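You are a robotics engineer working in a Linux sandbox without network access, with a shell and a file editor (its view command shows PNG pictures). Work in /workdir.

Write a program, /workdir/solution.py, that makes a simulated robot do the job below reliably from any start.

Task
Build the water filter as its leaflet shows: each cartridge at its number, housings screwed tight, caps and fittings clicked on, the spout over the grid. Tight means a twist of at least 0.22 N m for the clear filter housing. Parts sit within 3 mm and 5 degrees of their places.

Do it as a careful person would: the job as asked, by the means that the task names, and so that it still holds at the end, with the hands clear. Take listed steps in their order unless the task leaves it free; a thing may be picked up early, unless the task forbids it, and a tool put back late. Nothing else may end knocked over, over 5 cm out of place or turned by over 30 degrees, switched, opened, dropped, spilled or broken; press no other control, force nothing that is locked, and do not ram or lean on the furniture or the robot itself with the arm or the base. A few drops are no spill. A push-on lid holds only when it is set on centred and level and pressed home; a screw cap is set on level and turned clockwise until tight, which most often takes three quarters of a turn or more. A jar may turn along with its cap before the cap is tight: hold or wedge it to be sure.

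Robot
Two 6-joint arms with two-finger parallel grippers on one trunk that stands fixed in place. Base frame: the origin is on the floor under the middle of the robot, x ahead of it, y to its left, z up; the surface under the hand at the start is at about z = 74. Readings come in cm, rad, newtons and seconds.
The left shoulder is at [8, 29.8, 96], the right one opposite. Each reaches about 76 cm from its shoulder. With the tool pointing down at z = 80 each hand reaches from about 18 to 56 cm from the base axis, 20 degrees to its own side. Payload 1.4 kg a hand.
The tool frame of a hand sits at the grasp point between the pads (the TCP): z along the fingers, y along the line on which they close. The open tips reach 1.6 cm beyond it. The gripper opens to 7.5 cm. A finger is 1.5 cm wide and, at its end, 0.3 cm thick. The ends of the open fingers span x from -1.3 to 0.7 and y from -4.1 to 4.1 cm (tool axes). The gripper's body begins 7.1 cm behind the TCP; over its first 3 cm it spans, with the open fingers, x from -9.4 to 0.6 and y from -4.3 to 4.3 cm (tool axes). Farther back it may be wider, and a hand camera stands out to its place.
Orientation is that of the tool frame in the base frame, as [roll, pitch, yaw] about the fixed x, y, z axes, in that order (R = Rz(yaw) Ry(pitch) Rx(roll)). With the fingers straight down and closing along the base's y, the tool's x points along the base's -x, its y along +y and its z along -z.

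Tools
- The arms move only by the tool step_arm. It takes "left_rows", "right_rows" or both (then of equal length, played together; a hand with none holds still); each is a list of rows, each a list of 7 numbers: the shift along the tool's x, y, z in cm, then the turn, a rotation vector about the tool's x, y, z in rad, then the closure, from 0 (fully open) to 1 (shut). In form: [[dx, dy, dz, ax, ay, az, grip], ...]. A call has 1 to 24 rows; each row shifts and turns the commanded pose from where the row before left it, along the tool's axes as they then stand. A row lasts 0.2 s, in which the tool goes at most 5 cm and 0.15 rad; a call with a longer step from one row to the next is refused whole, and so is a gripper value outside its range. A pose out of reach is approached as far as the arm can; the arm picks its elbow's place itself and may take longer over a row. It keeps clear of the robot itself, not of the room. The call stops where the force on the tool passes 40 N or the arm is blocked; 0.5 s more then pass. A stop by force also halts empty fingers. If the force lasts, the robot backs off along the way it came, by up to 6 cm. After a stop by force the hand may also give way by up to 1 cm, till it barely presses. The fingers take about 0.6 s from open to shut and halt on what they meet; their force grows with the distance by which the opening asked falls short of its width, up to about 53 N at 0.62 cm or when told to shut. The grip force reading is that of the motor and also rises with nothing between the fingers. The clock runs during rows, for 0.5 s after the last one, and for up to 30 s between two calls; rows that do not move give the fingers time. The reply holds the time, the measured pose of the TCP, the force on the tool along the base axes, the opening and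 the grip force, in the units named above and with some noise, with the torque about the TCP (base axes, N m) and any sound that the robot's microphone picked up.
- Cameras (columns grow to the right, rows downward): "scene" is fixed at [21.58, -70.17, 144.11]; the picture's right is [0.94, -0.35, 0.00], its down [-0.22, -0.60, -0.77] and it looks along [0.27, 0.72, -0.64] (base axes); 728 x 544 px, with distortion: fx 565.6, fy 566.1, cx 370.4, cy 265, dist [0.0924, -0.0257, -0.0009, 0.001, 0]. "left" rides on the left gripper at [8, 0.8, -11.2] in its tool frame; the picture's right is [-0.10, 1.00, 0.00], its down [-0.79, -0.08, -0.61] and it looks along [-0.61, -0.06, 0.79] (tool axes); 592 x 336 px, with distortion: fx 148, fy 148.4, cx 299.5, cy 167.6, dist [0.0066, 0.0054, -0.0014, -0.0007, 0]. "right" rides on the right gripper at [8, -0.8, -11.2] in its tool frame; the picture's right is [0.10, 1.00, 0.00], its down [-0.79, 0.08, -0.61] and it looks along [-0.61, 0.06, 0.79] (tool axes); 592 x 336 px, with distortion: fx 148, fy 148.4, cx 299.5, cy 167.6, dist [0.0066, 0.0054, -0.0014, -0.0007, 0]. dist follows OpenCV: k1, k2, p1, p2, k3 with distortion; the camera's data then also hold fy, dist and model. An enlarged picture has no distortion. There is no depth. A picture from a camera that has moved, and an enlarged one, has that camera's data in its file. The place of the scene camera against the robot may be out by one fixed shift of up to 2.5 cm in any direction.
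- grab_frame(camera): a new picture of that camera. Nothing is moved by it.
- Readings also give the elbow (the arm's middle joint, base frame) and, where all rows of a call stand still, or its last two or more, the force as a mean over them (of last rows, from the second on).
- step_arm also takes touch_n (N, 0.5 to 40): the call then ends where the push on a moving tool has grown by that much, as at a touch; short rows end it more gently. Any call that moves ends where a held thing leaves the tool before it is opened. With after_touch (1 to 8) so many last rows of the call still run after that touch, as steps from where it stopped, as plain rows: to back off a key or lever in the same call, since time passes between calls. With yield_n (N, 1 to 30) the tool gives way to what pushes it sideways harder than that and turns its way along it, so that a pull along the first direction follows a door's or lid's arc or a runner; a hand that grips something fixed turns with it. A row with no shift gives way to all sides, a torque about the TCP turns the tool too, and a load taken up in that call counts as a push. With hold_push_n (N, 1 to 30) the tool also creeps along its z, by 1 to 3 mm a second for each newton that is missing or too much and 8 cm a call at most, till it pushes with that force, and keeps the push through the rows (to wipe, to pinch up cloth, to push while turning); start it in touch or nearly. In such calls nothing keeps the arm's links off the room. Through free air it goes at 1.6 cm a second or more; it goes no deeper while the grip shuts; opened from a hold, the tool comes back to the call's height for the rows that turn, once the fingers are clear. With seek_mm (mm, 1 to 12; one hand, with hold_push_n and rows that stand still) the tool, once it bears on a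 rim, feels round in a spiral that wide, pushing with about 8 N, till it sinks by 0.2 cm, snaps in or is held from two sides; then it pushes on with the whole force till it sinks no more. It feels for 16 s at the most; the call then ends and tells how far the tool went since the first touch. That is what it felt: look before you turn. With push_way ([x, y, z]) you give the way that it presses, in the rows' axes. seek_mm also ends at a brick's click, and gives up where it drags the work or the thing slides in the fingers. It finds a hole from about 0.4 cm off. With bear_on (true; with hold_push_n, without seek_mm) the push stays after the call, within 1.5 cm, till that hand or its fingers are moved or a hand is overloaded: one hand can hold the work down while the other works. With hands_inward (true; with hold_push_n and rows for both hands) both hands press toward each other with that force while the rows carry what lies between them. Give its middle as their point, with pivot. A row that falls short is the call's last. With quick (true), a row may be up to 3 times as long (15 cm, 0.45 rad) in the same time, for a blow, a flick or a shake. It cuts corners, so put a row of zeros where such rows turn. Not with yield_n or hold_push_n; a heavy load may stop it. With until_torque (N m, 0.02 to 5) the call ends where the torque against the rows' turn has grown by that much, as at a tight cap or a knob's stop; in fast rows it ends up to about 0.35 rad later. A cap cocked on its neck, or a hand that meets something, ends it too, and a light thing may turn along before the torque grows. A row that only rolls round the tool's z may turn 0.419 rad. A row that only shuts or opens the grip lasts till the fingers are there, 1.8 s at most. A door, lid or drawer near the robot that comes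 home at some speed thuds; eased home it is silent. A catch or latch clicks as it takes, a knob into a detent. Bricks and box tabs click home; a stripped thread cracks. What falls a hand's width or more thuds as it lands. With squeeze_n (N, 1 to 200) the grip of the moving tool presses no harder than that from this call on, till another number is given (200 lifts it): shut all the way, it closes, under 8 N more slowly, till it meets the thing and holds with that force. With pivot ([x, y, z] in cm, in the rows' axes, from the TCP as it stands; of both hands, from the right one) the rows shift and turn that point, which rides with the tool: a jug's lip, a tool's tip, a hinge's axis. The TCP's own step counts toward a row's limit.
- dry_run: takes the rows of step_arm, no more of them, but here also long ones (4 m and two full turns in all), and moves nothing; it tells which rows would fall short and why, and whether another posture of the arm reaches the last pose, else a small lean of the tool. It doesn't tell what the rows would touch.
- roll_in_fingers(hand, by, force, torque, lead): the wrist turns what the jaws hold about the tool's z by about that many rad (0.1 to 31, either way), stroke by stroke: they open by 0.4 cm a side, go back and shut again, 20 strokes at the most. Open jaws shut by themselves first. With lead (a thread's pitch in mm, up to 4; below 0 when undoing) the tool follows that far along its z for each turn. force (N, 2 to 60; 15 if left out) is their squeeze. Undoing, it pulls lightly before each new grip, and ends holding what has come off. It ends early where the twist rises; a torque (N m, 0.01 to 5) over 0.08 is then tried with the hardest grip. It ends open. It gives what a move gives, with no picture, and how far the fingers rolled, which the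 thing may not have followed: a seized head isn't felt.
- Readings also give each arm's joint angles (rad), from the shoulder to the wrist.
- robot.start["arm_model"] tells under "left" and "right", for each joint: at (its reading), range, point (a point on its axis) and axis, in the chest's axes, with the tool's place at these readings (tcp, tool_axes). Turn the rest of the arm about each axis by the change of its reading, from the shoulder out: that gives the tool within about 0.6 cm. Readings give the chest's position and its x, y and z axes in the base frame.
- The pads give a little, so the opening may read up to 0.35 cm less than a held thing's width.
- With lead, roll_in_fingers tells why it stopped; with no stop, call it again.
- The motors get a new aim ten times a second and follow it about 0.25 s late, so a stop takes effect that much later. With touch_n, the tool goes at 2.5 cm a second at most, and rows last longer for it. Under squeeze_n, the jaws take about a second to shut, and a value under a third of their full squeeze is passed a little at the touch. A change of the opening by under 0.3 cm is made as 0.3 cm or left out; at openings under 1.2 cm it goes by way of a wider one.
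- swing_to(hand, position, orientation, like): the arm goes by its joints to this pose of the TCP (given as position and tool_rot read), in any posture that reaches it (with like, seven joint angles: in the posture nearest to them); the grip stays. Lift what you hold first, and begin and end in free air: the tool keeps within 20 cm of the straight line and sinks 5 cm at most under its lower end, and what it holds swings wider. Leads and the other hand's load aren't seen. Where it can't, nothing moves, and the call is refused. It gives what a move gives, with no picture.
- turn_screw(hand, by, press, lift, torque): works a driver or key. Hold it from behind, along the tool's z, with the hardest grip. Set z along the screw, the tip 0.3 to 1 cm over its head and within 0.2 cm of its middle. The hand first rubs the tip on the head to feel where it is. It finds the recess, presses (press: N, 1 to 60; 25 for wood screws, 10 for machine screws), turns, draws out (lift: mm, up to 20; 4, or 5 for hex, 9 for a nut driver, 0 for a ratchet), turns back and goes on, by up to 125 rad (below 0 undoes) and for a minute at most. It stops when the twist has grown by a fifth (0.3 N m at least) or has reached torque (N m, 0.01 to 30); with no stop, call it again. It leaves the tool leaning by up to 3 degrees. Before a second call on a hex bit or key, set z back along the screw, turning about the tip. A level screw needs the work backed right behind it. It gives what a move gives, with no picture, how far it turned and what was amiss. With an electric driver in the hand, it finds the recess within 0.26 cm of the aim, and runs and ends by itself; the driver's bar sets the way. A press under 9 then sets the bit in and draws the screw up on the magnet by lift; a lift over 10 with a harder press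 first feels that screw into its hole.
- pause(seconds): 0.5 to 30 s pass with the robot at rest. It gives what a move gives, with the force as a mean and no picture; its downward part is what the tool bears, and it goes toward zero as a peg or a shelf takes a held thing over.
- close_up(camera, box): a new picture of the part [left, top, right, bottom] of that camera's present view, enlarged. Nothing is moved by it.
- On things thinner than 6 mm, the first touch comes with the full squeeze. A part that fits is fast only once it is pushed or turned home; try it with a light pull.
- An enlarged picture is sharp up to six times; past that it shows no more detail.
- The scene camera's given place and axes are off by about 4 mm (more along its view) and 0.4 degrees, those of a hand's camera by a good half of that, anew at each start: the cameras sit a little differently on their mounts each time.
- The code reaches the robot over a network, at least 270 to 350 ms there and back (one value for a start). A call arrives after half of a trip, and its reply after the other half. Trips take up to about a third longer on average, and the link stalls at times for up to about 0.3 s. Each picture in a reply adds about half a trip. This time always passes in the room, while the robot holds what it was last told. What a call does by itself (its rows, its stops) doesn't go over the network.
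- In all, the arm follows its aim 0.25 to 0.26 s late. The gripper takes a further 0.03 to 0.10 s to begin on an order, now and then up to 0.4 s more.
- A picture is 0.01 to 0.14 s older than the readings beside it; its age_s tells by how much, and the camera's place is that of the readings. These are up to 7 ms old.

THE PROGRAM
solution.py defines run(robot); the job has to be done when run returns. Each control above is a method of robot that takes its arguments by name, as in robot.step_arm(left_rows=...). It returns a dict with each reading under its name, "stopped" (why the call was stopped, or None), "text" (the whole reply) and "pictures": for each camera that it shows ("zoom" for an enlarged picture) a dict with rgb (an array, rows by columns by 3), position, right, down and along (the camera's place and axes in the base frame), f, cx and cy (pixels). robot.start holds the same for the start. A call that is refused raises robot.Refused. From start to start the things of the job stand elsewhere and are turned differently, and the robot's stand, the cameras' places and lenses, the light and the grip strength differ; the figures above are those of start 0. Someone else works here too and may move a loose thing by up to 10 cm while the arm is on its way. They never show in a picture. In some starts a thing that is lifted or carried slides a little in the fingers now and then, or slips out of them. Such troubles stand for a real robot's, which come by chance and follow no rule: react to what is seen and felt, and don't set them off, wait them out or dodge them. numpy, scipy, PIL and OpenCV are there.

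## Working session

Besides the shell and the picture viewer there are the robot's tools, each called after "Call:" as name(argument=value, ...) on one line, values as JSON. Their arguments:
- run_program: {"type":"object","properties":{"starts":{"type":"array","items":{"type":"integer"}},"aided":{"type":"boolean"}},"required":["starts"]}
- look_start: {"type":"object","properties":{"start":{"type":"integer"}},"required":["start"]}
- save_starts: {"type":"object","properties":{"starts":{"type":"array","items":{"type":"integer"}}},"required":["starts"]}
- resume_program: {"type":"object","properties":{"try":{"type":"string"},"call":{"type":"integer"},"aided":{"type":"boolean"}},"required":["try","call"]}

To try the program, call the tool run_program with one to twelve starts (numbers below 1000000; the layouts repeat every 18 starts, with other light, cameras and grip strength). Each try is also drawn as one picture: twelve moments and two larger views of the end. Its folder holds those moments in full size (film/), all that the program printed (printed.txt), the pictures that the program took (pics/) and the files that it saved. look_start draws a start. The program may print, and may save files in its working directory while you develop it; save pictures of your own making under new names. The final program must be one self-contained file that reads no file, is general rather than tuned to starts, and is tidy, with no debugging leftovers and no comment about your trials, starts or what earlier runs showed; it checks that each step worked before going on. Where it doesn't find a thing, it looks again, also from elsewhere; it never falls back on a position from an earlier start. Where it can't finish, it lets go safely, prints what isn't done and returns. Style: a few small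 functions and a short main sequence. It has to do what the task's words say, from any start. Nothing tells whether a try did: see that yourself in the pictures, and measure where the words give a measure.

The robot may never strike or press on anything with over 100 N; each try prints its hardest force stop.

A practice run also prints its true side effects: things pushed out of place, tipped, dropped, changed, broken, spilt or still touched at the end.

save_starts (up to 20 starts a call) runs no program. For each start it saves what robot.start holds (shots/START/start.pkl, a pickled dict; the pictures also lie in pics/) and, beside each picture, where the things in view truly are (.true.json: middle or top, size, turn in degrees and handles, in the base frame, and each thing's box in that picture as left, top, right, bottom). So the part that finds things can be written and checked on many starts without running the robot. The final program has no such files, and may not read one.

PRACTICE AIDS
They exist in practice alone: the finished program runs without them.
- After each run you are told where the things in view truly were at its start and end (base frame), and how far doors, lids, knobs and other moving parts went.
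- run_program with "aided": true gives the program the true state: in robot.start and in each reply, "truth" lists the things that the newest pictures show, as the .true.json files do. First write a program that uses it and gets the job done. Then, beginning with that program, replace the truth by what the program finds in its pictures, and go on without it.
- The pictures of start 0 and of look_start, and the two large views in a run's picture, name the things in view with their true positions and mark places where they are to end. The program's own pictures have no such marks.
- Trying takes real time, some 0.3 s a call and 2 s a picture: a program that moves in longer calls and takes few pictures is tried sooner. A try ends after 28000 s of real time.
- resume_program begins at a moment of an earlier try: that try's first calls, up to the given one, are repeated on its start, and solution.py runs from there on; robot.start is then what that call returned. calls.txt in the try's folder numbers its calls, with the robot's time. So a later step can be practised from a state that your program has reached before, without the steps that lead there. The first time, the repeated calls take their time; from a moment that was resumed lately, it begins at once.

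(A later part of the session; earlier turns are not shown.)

View /workdir/pics/a.png

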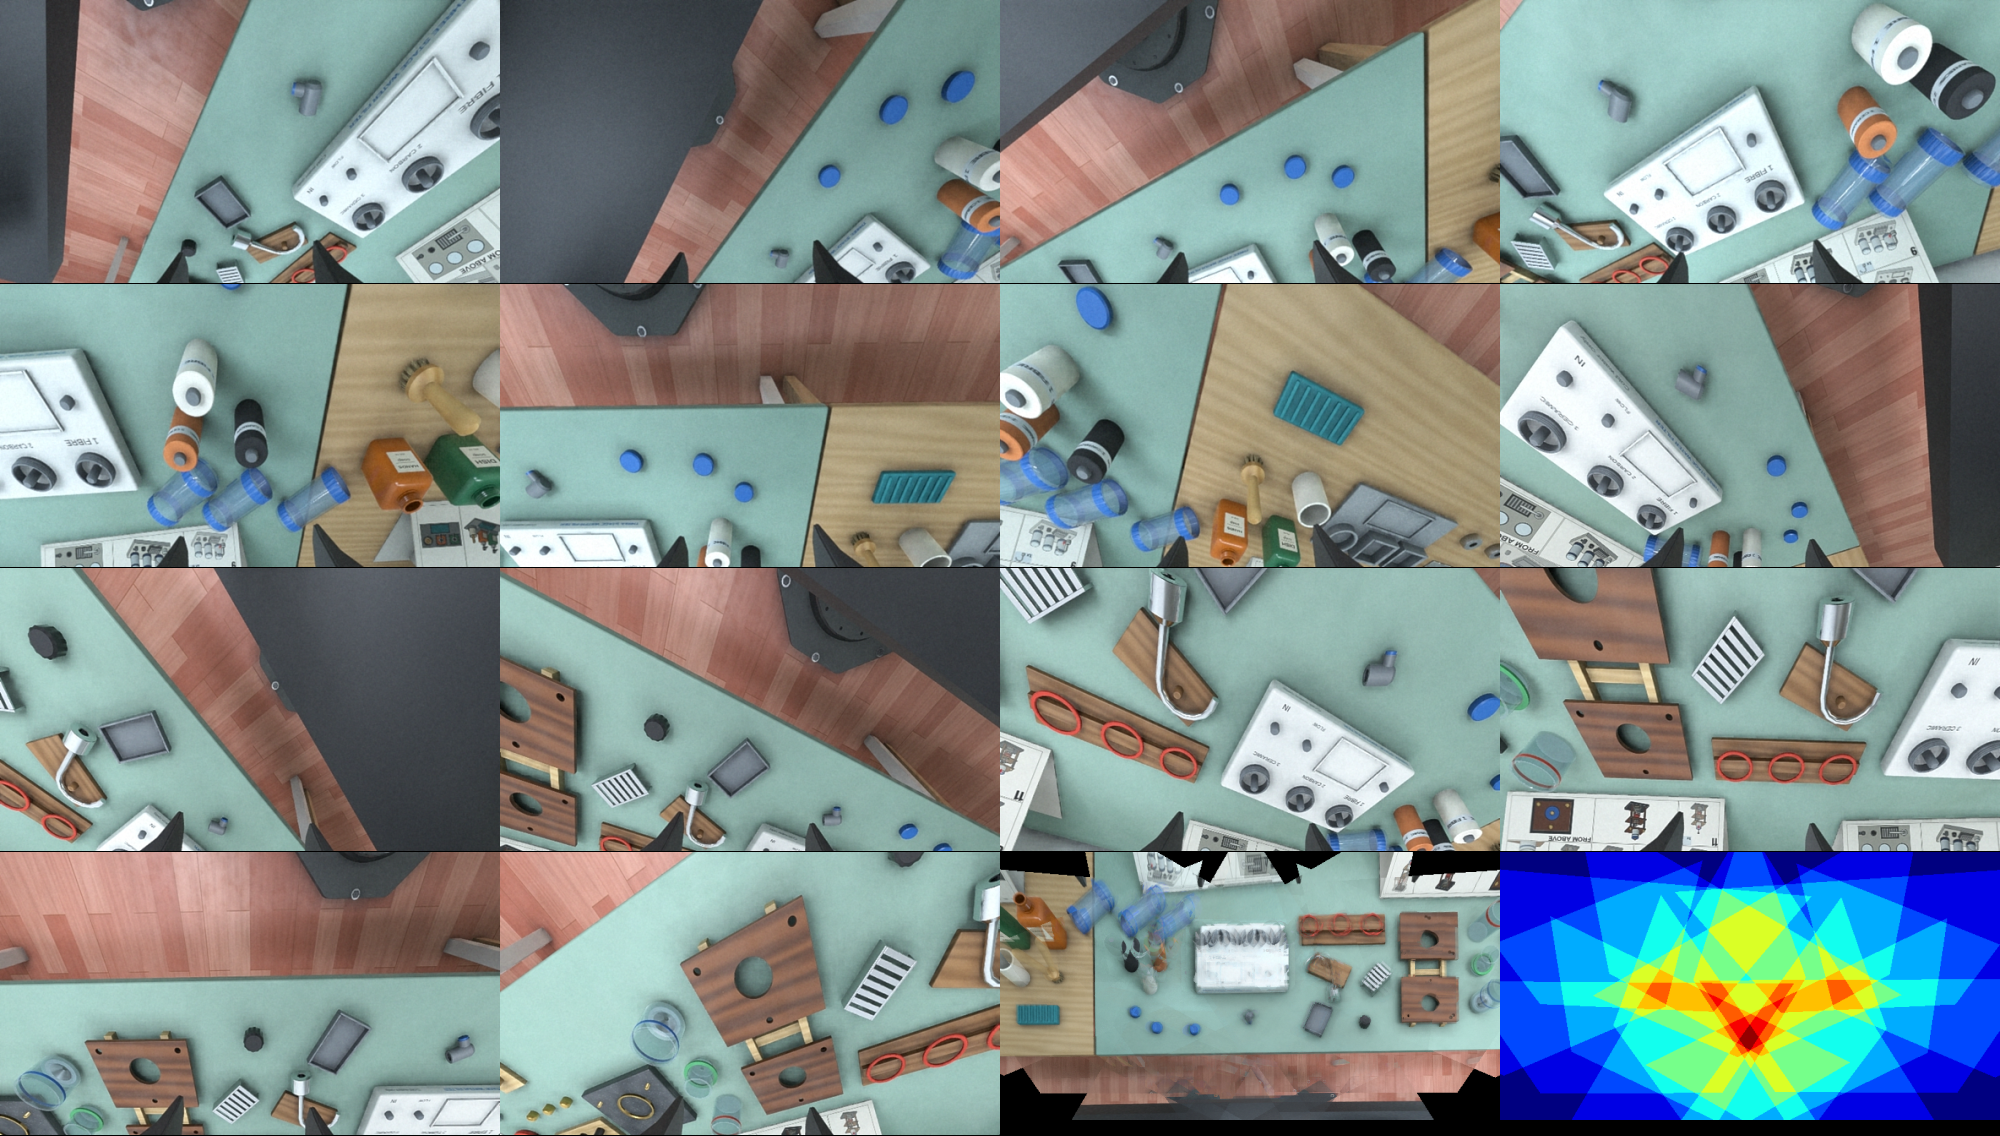

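```bash
cd /workdir; wc -l src/*.py dev/*.py; cat src/a_geometry.py src/b_shapes.py src/c_parts.py
```

```text
  129 src/a_geometry.py
  133 src/b_shapes.py
   33 src/c_parts.py
  105 src/d_vision.py
  145 src/e_arm.py
   11 src/f_colours.py
  113 src/g_calibration.py
   34 dev/b1.py
    8 dev/build.py
   22 dev/dv.py
  118 dev/eng0.py
   62 dev/geo.py
   73 dev/kin.py
   10 dev/sheet.py
  681 dev/sol.py
   19 dev/x1.py
 1696 total
"""Builds the water filter of the leaflet with two arms. Lengths are in cm, poses are 4 x 4 matrices."""
from functools import cached_property

import cv2
import numpy as np
from numpy.linalg import inv, norm
from scipy import ndimage
from scipy.optimize import least_squares
from scipy.spatial import ConvexHull
from scipy.spatial.transform import Rotation

cv2.setNumThreads(1)
RANDOM = np.random.default_rng(0)
PI = np.pi
UP = np.array([0., 0., 1.])
TABLE = 74.0


class Setback(Exception):
    """A step did not work; it may be tried again."""


# ---------------------------------------------------------------- poses

def pose(shift=(0, 0, 0), turn=(0, 0, 0)):
    """The pose, or array of poses, with this shift and rotation vector."""
    shift, turn = np.broadcast_arrays(np.asarray(shift, float), np.asarray(turn, float))
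    out = np.zeros(shift.shape[:-1] + (4, 4))
    out[..., :3, :3] = Rotation.from_rotvec(turn.reshape(-1, 3).copy()).as_matrix().reshape(shift.shape + (3,))
    out[..., :3, 3] = shift
    out[..., 3, 3] = 1
    return out


def spin(axis, angle):
    return pose(turn=np.multiply.outer(angle, np.eye(3)['xyz'.index(axis)]))


def exp(twist):
    return pose(twist[..., :3], twist[..., 3:])


def log(frame):
    turn = Rotation.from_matrix(frame[..., :3, :3].reshape(-1, 3, 3)).as_rotvec()
    return np.concatenate([frame[..., :3, 3], turn.reshape(frame.shape[:-2] + (3,))], -1)


def apply(frame, points):
    return np.asarray(points, float) @ np.swapaxes(frame[..., :3, :3], -1, -2) + frame[..., None, :3, 3]


def unit(vectors):
    return vectors / (norm(vectors, axis=-1, keepdims=True) + 1e-12)


def circle(count):
    return np.arange(count) * 2 * PI / count


def doubt(frame, shift, turn):
    """Columns: the small motions of these sizes along and about the axes of frame, as twists."""
    axes, origin = frame[:3, :3], frame[:3, 3]
    twists = np.block([[axes, np.cross(origin, axes.T).T], [np.zeros((3, 3)), axes]])
    return twists * np.r_[np.broadcast_to(shift, 3), np.broadcast_to(turn, 3)]


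def climb(score, frames, spread, rounds=6, brood=60):
    """Improves each frame by ever smaller random motions; gives frames and scores, best first."""
    for level in range(rounds):
        twists = RANDOM.normal(size=(len(frames), brood, spread.shape[-1])) @ np.swapaxes(spread, -1, -2)
        twists[:, 0] = 0
        trials = frames[:, None] @ exp(twists * .7 ** level)
        scores = score(trials.reshape(-1, 4, 4)).reshape(len(frames), brood)
        frames = trials[np.arange(len(frames)), scores.argmax(1)]
    order = np.argsort(-scores.max(1))
    return frames[order], scores.max(1)[order]


# ---------------------------------------------------------------- kinematics

LOW = np.array([-2.58, -1.536, .30, -1.536, -1.536, -2.059])
HIGH = np.array([2.58, 2.059, 3.054, 1.536, 1.536, 2.059])


def links(side, joints):
    """Frames of the six links and of the tool; side is 1 for the left arm, -1 for the right."""
    q = np.moveaxis(np.asarray(joints, float), -1, 0)
    chain = [((6, 30 * side, 96), 'z', q[0]), ((2, 0, 0), 'y', q[1]), ((0, 0, 26.4), 'y', q[2] - PI / 2),
             ((24.5, 0, 6), 'y', q[3]), ((7.4, 0, 0), 'z', -q[4]), ((0, 0, 0), 'x', q[5]),
             ((16.63, 0, -4.4), 'y', PI / 2)]
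    frames = [np.eye(4)]
    for shift, axis, angle in chain:
        frames.append(frames[-1] @ pose(shift, np.multiply.outer(angle, np.eye(3)['xyz'.index(axis)])))
    return frames[1:]


def forward(side, joints):
    return links(side, joints)[-1]


def inverse(side, tool):
    """The joint angles for these tool poses; out of reach they lie beyond the joints' ranges."""
    x, y, z, place = (tool[..., :3, i] for i in range(4))
    wrist = place - 16.63 * z - 4.4 * x - (6, 30 * side, 96)
    yaw = np.arctan2(wrist[..., 1], wrist[..., 0])
    cos, sin = np.cos(yaw), np.sin(yaw)
    across = [v[..., 1] * cos - v[..., 0] * sin for v in (x, y, z)]
    pitch = np.arctan2(-z[..., 2], z[..., 0] * cos + z[..., 1] * sin)
    out = np.hypot(wrist[..., 0], wrist[..., 1]) - 2 - 7.4 * np.cos(pitch)
    up = wrist[..., 2] + 7.4 * np.sin(pitch)
    upper, fore = 26.4, np.hypot(24.5, 6)
    bend = np.arccos(np.clip((out ** 2 + up ** 2 - upper ** 2 - fore ** 2) / (2 * upper * fore), -1, 1))
    shoulder = np.arctan2(out, up) - np.arctan2(fore * np.sin(bend), upper + fore * np.cos(bend))
    elbow = bend + np.arctan2(6, 24.5)
    return np.stack([yaw, shoulder, elbow, pitch - shoulder - elbow + PI / 2,
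                     -np.arcsin(np.clip(across[2], -1, 1)), np.arctan2(across[0], across[1])], -1)


def sag(side, joints):
    """How far the joints give under the arm's weight."""
    frames = links(side, joints)
    masses = [(1, (0, 0, 13), 1.2), (2, (12, 0, 4), .9), (3, (4, 0, 0), .4), (5, (6, 0, 0), 1.)]
    give = np.zeros(6)
    for joint, axis, softness in ((1, (0, 1, 0), .0007), (2, (0, 1, 0), .0031), (3, (0, 1, 0), .0052),
                                  (4, (0, 0, -1), .017)):
        moment = sum(mass * (apply(frames[link], [at])[0] - frames[joint][:3, 3])
                     for link, at, mass in masses if link >= joint)
        give[joint] = softness * np.cross(moment, -.098 * UP) @ frames[joint][:3, :3] @ axis
    return give
# ---------------------------------------------------------------- shapes

def hull(points):
    """The face planes of a convex hull, and samples of its edges: point, direction and both normals."""
    body = ConvexHull(points)
    planes, samples = body.equations, []
    for face, neighbours in enumerate(body.neighbors):
        for corner, other in enumerate(neighbours):
            if face < other and planes[face, :3] @ planes[other, :3] < 1 - 1e-6:
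                a, b = points[np.delete(body.simplices[face], corner)]
                count = max(1, round(norm(b - a) / .25))
                samples += [(a + (b - a) * t, unit(b - a), planes[face, :3], planes[other, :3])
                            for t in (np.arange(count) + .5) / count]
    return np.unique(planes.round(5), axis=0), np.array(samples)


class Solid:
    """A convex piece of a shape, maybe with a convex hollow. With along, only edges that run that way show."""

    def __init__(self, colour, points, hollow=None, along=None):
        self.colour, self.points = colour, points
        self.planes, self.edges = hull(points)
        self.hollow = np.array([[0, 0, 1, 1e3]])
        if hollow is not None:
            self.hollow, rims = hull(hollow)
            rims = rims[(rims[:, 2] * rims[:, 3]).sum(1) < .85]
            rims[:, 3] = -rims[:, 2]
            self.edges = np.vstack([self.edges, rims])
        if along is not None:
            self.edges = self.edges[abs(self.edges[:, 1] @ unit(np.asarray(along))) > .3]

    def holds(self, points, margin):
        depth = [(points @ planes[:, :3].T + planes[:, 3]).max(-1) for planes in (self.planes, self.hollow)]
        return (depth[0] < margin) & (depth[1] > -margin)


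def lathe(*profile, at=(0, 0, 0), sides=36):
    """Points of the body of revolution with this profile of (radius, height)."""
    return np.array([(r * np.cos(a), r * np.sin(a), z) for r, z in profile for a in circle(sides)]) + at


def block(length, width, bottom, top, at=(0, 0, 0)):
    return np.array([(i * length / 2, j * width / 2, z) for i in (-1, 1) for j in (-1, 1) for z in (bottom, top)]) + at


def bent_tube(colour, centre, bend, radius, angles):
    """Solids of a tube that runs round the z axis of the frame centre."""
    section = apply(pose((bend, 0, 0), (PI / 2, 0, 0)), lathe((radius, 0), sides=12))
    cuts = apply(centre @ spin('z', angles), section)
    solids = [Solid(colour, np.vstack(pair)) for pair in zip(cuts, cuts[1:])]
    for solid, a, b in zip(solids, cuts, cuts[1:]):
        solid.edges = solid.edges[abs(solid.edges[:, 1] @ unit(b.mean(0) - a.mean(0))) > .9]
    return solids


class Shape:
    """A rigid body made of solids: what it hides, its outline from a viewpoint and how far points are from it."""

    def __init__(self, *solids):
        self.solids = solids
        self.edges = np.vstack([solid.edges for solid in solids])
        self.points = np.vstack([solid.points for solid in solids])
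        self.low, self.high = self.points.min(0), self.points.max(0)
        self.middle = (self.low + self.high) / 2
        self.radius = norm(self.points - self.middle, axis=1).max()
        groups = [planes for s in solids if s.colour != 'clear' for planes in (s.planes, s.hollow)]
        self.planes = np.vstack(groups).astype(np.float32)
        self.firsts = np.cumsum([0] + [len(planes) for planes in groups[:-1]])

    def hides(self, points, eye, margin):
        rays = eye - points
        reach = np.clip(((self.middle - points) * rays).sum(1) / (rays ** 2).sum(1), 0, 1)
        hidden = norm(points + reach[:, None] * rays - self.middle, axis=1) < self.radius + max(margin, 0)
        if hidden.any():
            grown = np.repeat(np.resize([margin, -margin], len(self.firsts)), np.diff([*self.firsts, len(self.planes)]))
            slope = self.planes[:, :3] @ rays[hidden].T.astype(np.float32) + np.float32(1e-9)
            cross = ((grown - self.planes[:, 3])[:, None] - self.planes[:, :3] @ points[hidden].T).astype(np.float32)
            cross /= np.where(slope == 0, 1, slope)
            enter = np.maximum(np.maximum.reduceat(np.where(slope < 0, cross, 0), self.firsts), 0)
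            leave = np.minimum(np.minimum.reduceat(np.where(slope > 0, cross, 1), self.firsts), 1)
            through_hollow = (enter[1::2] <= enter[::2]) & (leave[1::2] >= leave[::2])
            hidden[hidden] = ((enter[::2] < leave[::2]) & ~through_hollow).any(0)
        return hidden

    def outline(self, eye):
        points, ways, one, two = self.edges.transpose(1, 0, 2)
        facing = ((eye - points) * one).sum(1), ((eye - points) * two).sum(1)
        shows = np.flatnonzero((facing[0] * facing[1] < 0) | (((one * two).sum(1) < .6) & (facing[0] > 0)))
        shows = shows[~self.hides(points[shows], eye, -.03)]
        return points[shows], ways[shows]

    @cached_property
    def grid(self):
        """Cell size, and for each cell the number of its solid (0 for none) and the distance to the shape."""
        cell = max(.12, (self.high - self.low).prod() ** (1 / 3) / 65)
        owner = np.zeros(np.rint((self.high - self.low) / cell).astype(int) + 1, np.uint8)
        for number, solid in enumerate(self.solids, 1):
            first, last = (np.rint((f(solid.points, 0) - self.low) / cell).astype(int) for f in (np.min, np.max))
            for layer in range(first[2], last[2] + 1):
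                index = np.mgrid[first[0]:last[0] + 1, first[1]:last[1] + 1, layer:layer + 1].reshape(3, -1).T
                owner[tuple(index[solid.holds(self.low + index * cell, cell / 2)].T)] = number
        return cell, owner, (ndimage.distance_transform_edt(owner == 0) * cell).astype(np.float32)

    def distance(self, points):
        cell, _, distances = self.grid
        inside = np.clip(points, self.low, self.high)
        index = np.rint((inside - self.low) / cell).astype(int)
        return np.hypot(distances[index[..., 0], index[..., 1], index[..., 2]], norm(points - inside, axis=-1))

    @cached_property
    def skin(self):
        """Points spread evenly over the shape's edges."""
        points = self.edges[:, 0]
        chosen, far = [0], norm(points - points[0], axis=1)
        while len(chosen) < 90 and far.max() > .5:
            chosen.append(far.argmax())
            far = np.minimum(far, norm(points - points[chosen[-1]], axis=1))
        return points[chosen]


class Body:
    """A shape at a pose."""

    def __init__(self, shape, frame):
        self.shape, self.frame = shape, frame

    @property
    def middle(self):
        return apply(self.frame, [self.shape.middle])[0]

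    def hides(self, points, eye, margin):
        local = apply(inv(self.frame), np.vstack([eye, points]))
        return self.shape.hides(local[1:], local[0], margin)
# ---------------------------------------------------------------- the things of the job

BASE_HEIGHT = 3.3
NECKS = [(4.2, 8.8, 0), (4.2, 0, 0), (4.2, -8.8, 0)]
SPOUT_STUB, KNOB_STUB, ELBOW_STUB = (-4.4, 10.2, 0), (-4.4, -5.2, 0), (-4.4, -10.4, 0)
DISH_FRAME = (-4.4, 3, 0)
FINGER_SECTIONS = np.array([(1.45, -.52, .25), (.25, -1.35, .49), (-1.35, -2.87, .83), (-3.15, -4.94, 1.56),
                            (-5.2, -8.97, 2.42), (-6.6, -9.1, 2.3)])  # height, back edge and thickness


def base_shape():
    corner = lathe((.47, -BASE_HEIGHT), (.47, -.47), (.41, -.24), (.24, -.06), (0, 0), sides=12)
    solids = [Solid('white', np.vstack([corner + (.1 + x, y, 0) for x in (-8.13, 8.13) for y in (-12.53, 12.53)])),
              Solid('white', block(6.2, 9.2, 0, .38, DISH_FRAME), block(5.7, 8.7, 0, .38, DISH_FRAME))]
    solids[0].edges = solids[0].edges[solids[0].edges[:, 0, 2] > .6 - BASE_HEIGHT]
    for at in NECKS:
        solids += [Solid('grey', lathe((2.38, 0), (2.38, 1.52), at=at), lathe((2.02, 0), (2.02, 1.52), at=at)),
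                   Solid('grey', lathe((.6, 0), (.6, 2.5), (.4, 3), at=at, sides=24))]
    for at in (SPOUT_STUB, KNOB_STUB, ELBOW_STUB):
        solids.append(Solid('grey', lathe((.58, 0), (.58, 1.08), (.44, 1.38), at=at, sides=24)))
    return Shape(*solids)


def finger_solids(side, opening=0.):
    cuts = [[(x, side * (opening / 2 + y), z) for x in (back, .63) for y in (0, thick)]
            for z, back, thick in FINGER_SECTIONS]
    return [Solid('dark', np.vstack(pair), along=UP) for pair in zip(cuts, cuts[1:])]


BASE = base_shape()
FINGERS = {side: Shape(*finger_solids(side)) for side in (-1, 1)}
OPEN_JAWS = Shape(*finger_solids(-1, 7.5)[:4], *finger_solids(1, 7.5)[:4])
PALM = Shape(Solid('dark', block(9.6, 9.6, -9.6, -5.6, (-4.1, 0, 0))))
```

```bash
cd /workdir; cat src/d_vision.py src/e_arm.py src/f_colours.py
```

```text
# ---------------------------------------------------------------- fitting shapes to pictures

class View:
    """A picture without distortion, the pose of its camera and the bodies that may be in the way."""

    def __init__(self, picture, camera, blockers=()):
        self.rgb, self.camera, self.blockers = picture['rgb'], camera, list(blockers)
        self.focal, self.centre = picture['f'], np.array([picture['cx'], picture['cy']])
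        self.size = np.array(self.rgb.shape[1::-1])

    @cached_property
    def smooth(self):
        return cv2.GaussianBlur(np.sqrt(self.rgb + np.float32(15)), (0, 0), .8)

    def pixels(self, frames, points):
        seen = apply(inv(self.camera) @ frames, points)
        return seen[..., :2] / np.maximum(seen[..., 2:], .1) * self.focal + self.centre

    def outline(self, shape, frame):
        """The edge points of the shape that the picture should show, and their normals in the picture."""
        eye = self.camera[:3, 3]
        points, ways = shape.outline(apply(inv(frame), [eye])[0])
        at = self.pixels(frame, points)
        shown = ((at > 3) & (at < self.size - 4)).all(1)
        for body in self.blockers:
            shown[shown] = ~body.hides(apply(frame, points[shown]), eye, .07)
        ways = unit(self.pixels(frame, points + .01 * ways) - at)
        return points[shown], (ways[:, ::-1] * (1, -1))[shown]

    def grain(self, blur):
        """At each pixel, how strongly edges nearby run one way, as a vector of twice their normal's angle."""
        image = cv2.GaussianBlur(self.smooth, (0, 0), 1)
        gx, gy = (cv2.Sobel(image, -1, *order, scale=1 / 8) for order in ((1, 0), (0, 1)))
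        xx, yy, xy = (gx * gx).sum(2), (gy * gy).sum(2), (gx * gy).sum(2)
        return cv2.GaussianBlur(np.dstack([xx - yy, 2 * xy]) / (xx + yy + .06)[..., None], (0, 0), blur)

    def edges_near(self, at, normals, reach):
        """For each pixel the offset along its normal to the likeliest edge within reach, and a weight."""
        steps = np.arange(-reach - 1, reach + 2)
        lines = at[:, None] + normals[:, None] * steps[:, None]
        profile = sum(sample(self.smooth, lines + (normals[:, ::-1] * (side, -side))[:, None]) for side in (-2, 0, 2))
        slope = norm(profile[:, 2:] - profile[:, :-2], axis=2) / 3
        left, mid, right = slope[:, :-2], slope[:, 1:-1], slope[:, 2:]
        peaks = mid * ((mid >= left) & (mid > right))
        best = np.arange(len(at)), (np.sqrt(peaks) * np.exp(-(steps[2:-2] / reach) ** 2)).argmax(1)
        shift = (left - right)[best] / np.minimum(2 * (left - 2 * mid + right)[best], -1e-6)
        return steps[2:-2][best[1]] + np.clip(shift, -1, 1), np.clip(peaks[best] / .4 - .5, 0, 1)


def sample(image, at):
    at = at.astype(np.float32)
    return cv2.remap(image, at[..., 0], at[..., 1], cv2.INTER_LINEAR, borderMode=cv2.BORDER_REPLICATE)


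class Fit:
    """A pose refined on a picture's edges. support: the share of the outline found; certainty: its information."""

    def __init__(self, view, shape, frame, guess, spread, reaches=(7, 5, 4, 3)):
        self.frame, self.support, self.found = frame, 0, 0
        self.certainty = prior = inv(spread @ spread.T)
        for reach in reaches:
            points, normals = view.outline(shape, self.frame)
            if len(points) < 12:
                self.support = self.found = 0
                return
            at = view.pixels(self.frame, points)
            offsets, weights = view.edges_near(at, normals, reach)
            for _ in range(4):
                misses = offsets - ((view.pixels(self.frame, points) - at) * normals).sum(1)
                slopes = self.slopes(view, points, normals)
                weighted = slopes.T * weights / (1 + (3 * misses / reach) ** 2) ** 2
                self.certainty = weighted @ slopes + prior
                pull = weighted @ misses - prior @ log(inv(guess) @ self.frame)
                self.frame = self.frame @ exp(np.linalg.solve(self.certainty, pull))
        self.found = (weights * np.exp(-(misses / 1.5) ** 2)).sum()
        self.support = self.found / len(points)

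    def slopes(self, view, points, normals):
        """How each point moves along its normal with a twist of the frame."""
        relative = inv(view.camera) @ self.frame
        seen = apply(relative, points)
        pull = np.c_[normals, -(normals * seen[:, :2]).sum(1) / seen[:, 2]] * view.focal / seen[:, 2:]
        pull = pull @ relative[:3, :3]
        return np.c_[pull, np.cross(points, pull)]


def locate(view, shape, guess, spread):
    """The best fit of the shape near the guess; spread holds the twists by which the guess may be out."""
    fits = [Fit(view, shape, guess, guess, spread)]
    points, normals = view.outline(shape, guess)
    if len(points) >= 12:
        some = RANDOM.permutation(len(points))[:150]
        points, (nx, ny) = points[some], normals[some].T
        doubled = np.c_[nx * nx - ny * ny, 2 * nx * ny]
        frames = guess @ exp(RANDOM.normal(size=(1500, spread.shape[1])) @ spread.T)
        scatter = view.pixels(frames, points).std(0).mean()
        for blur, keep, size in ((max(2.5, scatter / 7), 10, .4), (2, 6, .15)):
            grain = view.grain(blur)

            def score(trials):
                return (sample(grain, view.pixels(trials, points)) * doubled).sum((1, 2))

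            frames, _ = climb(score, frames[np.argsort(-score(frames))[:keep]], spread * size, rounds=4)
        fits += [Fit(view, shape, frame, guess, spread) for frame in frames[:3]]
    return max(fits, key=lambda fit: fit.found * fit.support)
# ---------------------------------------------------------------- an arm and its camera

FULL_OPENING = 7.5
FRICTION = np.array([.001, .003, .003, .009, .009, .009])  # how far each joint trails its command
TABLE_VIEW = [152, 0, 448, 168]  # the part of a hand's picture that the gripper leaves free


def camera_pose(picture):
    axes = Rotation.from_matrix(np.array([picture[key] for key in ('right', 'down', 'along')]).T)
    return pose(picture['position'], axes.as_rotvec())


class Arm:
    """An arm, commanded in true poses: its readings are corrected by what the calibration finds."""

    def __init__(self, robot, name):
        self.robot, self.name, self.side = robot, name, 1 if name == 'left' else -1
        self.offsets, self.shift = np.zeros(6), np.zeros(3)
        self.read(robot.start)
        self.aim, self.trail, self.closure = self.angles, np.zeros(6), 0.
        self.lens = robot.start['pictures'][name]
        self.mount = self.stated_mount = inv(forward(self.side, self.angles)) @ camera_pose(self.lens)
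        self.load = None

    def read(self, reply):
        self.reply = reply
        turn = Rotation.from_euler('xyz', reply[f'{self.name}_tool_rot']).as_rotvec()
        self.note(pose(reply[f'{self.name}_position'], turn))
        self.opening = reply[f'{self.name}_gripper_width']

    def note(self, tool):
        self.angles = inverse(self.side, tool)
        self.bent = self.angles + sag(self.side, self.angles)

    @property
    def joints(self):
        return self.bent + self.offsets

    @property
    def tool(self):
        return self.place(self.joints)

    def place(self, joints):
        return pose(self.shift) @ forward(self.side, joints)

    def solve(self, tools):
        return inverse(self.side, pose(-self.shift) @ tools)

    def room(self, joints):
        """How far the joints are from the ends of their ranges."""
        return np.minimum(joints - self.offsets - LOW, HIGH - joints + self.offsets).min(-1)

    def over(self, azimuth, radius, height, lean=0., roll=0.):
        """A tool pose given from the shoulder; azimuth and roll count outward, the fingers lean away."""
        swung = pose((6, 30 * self.side, height)) @ spin('z', azimuth * self.side) @ pose((radius, 0, 0))
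        return swung @ spin('y', PI - lean) @ spin('z', roll * self.side)

    def step(self, rows, **options):
        """Plays the rows; gives why they were stopped, or None."""
        rows = [[*map(float, row), self.closure] for row in rows]
        self.read(self.robot.step_arm(**{f'{self.name}_rows': rows}, **options))
        return self.reply['stopped']

    def follow(self, path, speed=1., **options):
        """Moves through these joint angles, easing in and out and making up for the joints' friction."""
        path = np.vstack([self.joints, path])
        fine = np.vstack([path[:1]] + [np.linspace(a, b, 9)[1:] for a, b in zip(path, path[1:])])
        tools = forward(self.side, fine)
        steps = log(inv(tools[:-1]) @ tools[1:])
        way = np.r_[0, np.maximum(norm(steps[:, :3], axis=1) / 4.2, norm(steps[:, 3:], axis=1) / .115).cumsum()]
        count = int(1.45 * way[-1] / speed) + 1
        if count > 24:
            half = np.searchsorted(way, way[-1] / 2).clip(1, len(way) - 2)
            return self.follow(fine[1:half + 1], speed, **options) or self.follow(fine[half + 1:], speed, **options)
        times = np.linspace(0, 1, count + 1)
        eased = way[-1] * (times / 4 + 3 / 8 * (1 - np.cos(PI * times)))
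        goals = np.array([np.interp(eased, way, joint) for joint in fine.T]).T
        goals -= np.outer(times, sag(self.side, fine[-1]) - sag(self.side, fine[0]))
        aims, trail = [self.aim], self.trail
        for change in np.diff(goals, axis=0):
            before, trail = trail, np.clip(trail + 5 * change, -FRICTION, FRICTION)
            aims.append(aims[-1] + change + trail - before)
        tools = forward(self.side, aims)
        stopped = self.step(log(inv(tools[:-1]) @ tools[1:]), **options)
        self.aim, self.trail = aims[-1], trail
        if stopped or abs(self.aim - self.angles).max() > .06:
            self.aim, self.trail = self.angles, np.zeros(6)
        return stopped

    def line(self, tool, speed=.5, **options):
        """Moves the tool straight to a pose."""
        motion = log(inv(self.tool) @ tool)
        path = self.solve(self.tool @ exp(np.outer(np.linspace(0, 1, 6)[1:], motion)))
        if self.room(path).min() < -.02:
            raise Setback('out of reach')
        return self.follow(path, speed, **options)

    def miss(self, tool):
        """How far the tool is from a pose, in cm, counting a turn as the way that it makes at 8 cm."""
        motion = log(inv(self.tool) @ tool)
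        return max(norm(motion[:3]), 8 * norm(motion[3:]))

    def settle(self, tool, within=.1, tries=4):
        for _ in range(tries):
            if self.miss(tool) < within:
                break
            self.line(tool)

    def grip(self, opening, squeeze=200):
        self.closure = float(np.clip(1 - opening / FULL_OPENING, 0, 1))
        self.step(np.zeros((1, 6)), squeeze_n=squeeze)

    @property
    def camera(self):
        return self.tool @ self.mount

    def hand(self):
        """The bodies of the gripper as its camera sees them."""
        fingers = [Body(FINGERS[side], self.tool @ pose((0, side * self.opening / 2, 0))) for side in (-1, 1)]
        return fingers + [Body(PALM, self.tool)]

    def picture(self, box, blockers=()):
        picture = self.robot.close_up(camera=self.name, box=[int(edge) for edge in box])['pictures']['zoom']
        self.note(camera_pose(picture) @ inv(self.stated_mount))
        return View(picture, self.camera, [*self.hand(), *blockers])

    def zoom(self, points, margin, blockers=()):
        """A picture enlarged on these points."""
        wide = View(self.lens, self.camera)
        seen = apply(inv(self.camera), points)
        at = wide.pixels(np.eye(4), points)[seen[:, 2] > 3]
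        if not ((at > 0) & (at < wide.size)).all(1).any():
            raise Setback('out of sight')
        pad = margin * wide.focal / max(np.median(seen[:, 2]), 5)
        low, high = np.maximum(at.min(0) - pad, 0), np.minimum(at.max(0) + pad, wide.size)
        half = wide.size * np.clip(((high - low) / wide.size).max(), 1 / 6, 1) / 2
        middle = np.clip((low + high) / 2, half, wide.size - half)
        return self.picture([*(middle - half), *(middle + half)], blockers)

    def find_fingers(self):
        """Corrects the camera's place on the gripper by where it sees the open fingers."""
        view = self.picture([180, 110, 420, 246])
        view.blockers = self.hand()[2:]
        fit = locate(view, OPEN_JAWS, self.tool, doubt(self.mount, .25, .005))
        return inv(fit.frame) @ self.camera if fit.support > .4 else None
# ---------------------------------------------------------------- colours

def tints(view):
    """Per pixel: log of red and of blue over green, and log brightness, with the table at (0, 0, 0)."""
    level = np.log(cv2.GaussianBlur(view.rgb.astype(np.float32), (0, 0), .7) + 6)
    tint = np.dstack([level[..., 0] - level[..., 1], level[..., 2] - level[..., 1], level.mean(2)])
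    table = np.array([-.16, -.1, 5.05], np.float32)
    for width in (.09, .05, .03):
        near = (norm(tint[..., :2] - table[:2], axis=2) < width) & (tint[..., 2] > 4.3)
        table = np.median(tint[near], axis=0) if near.mean() > .01 else table
    return tint - table
```

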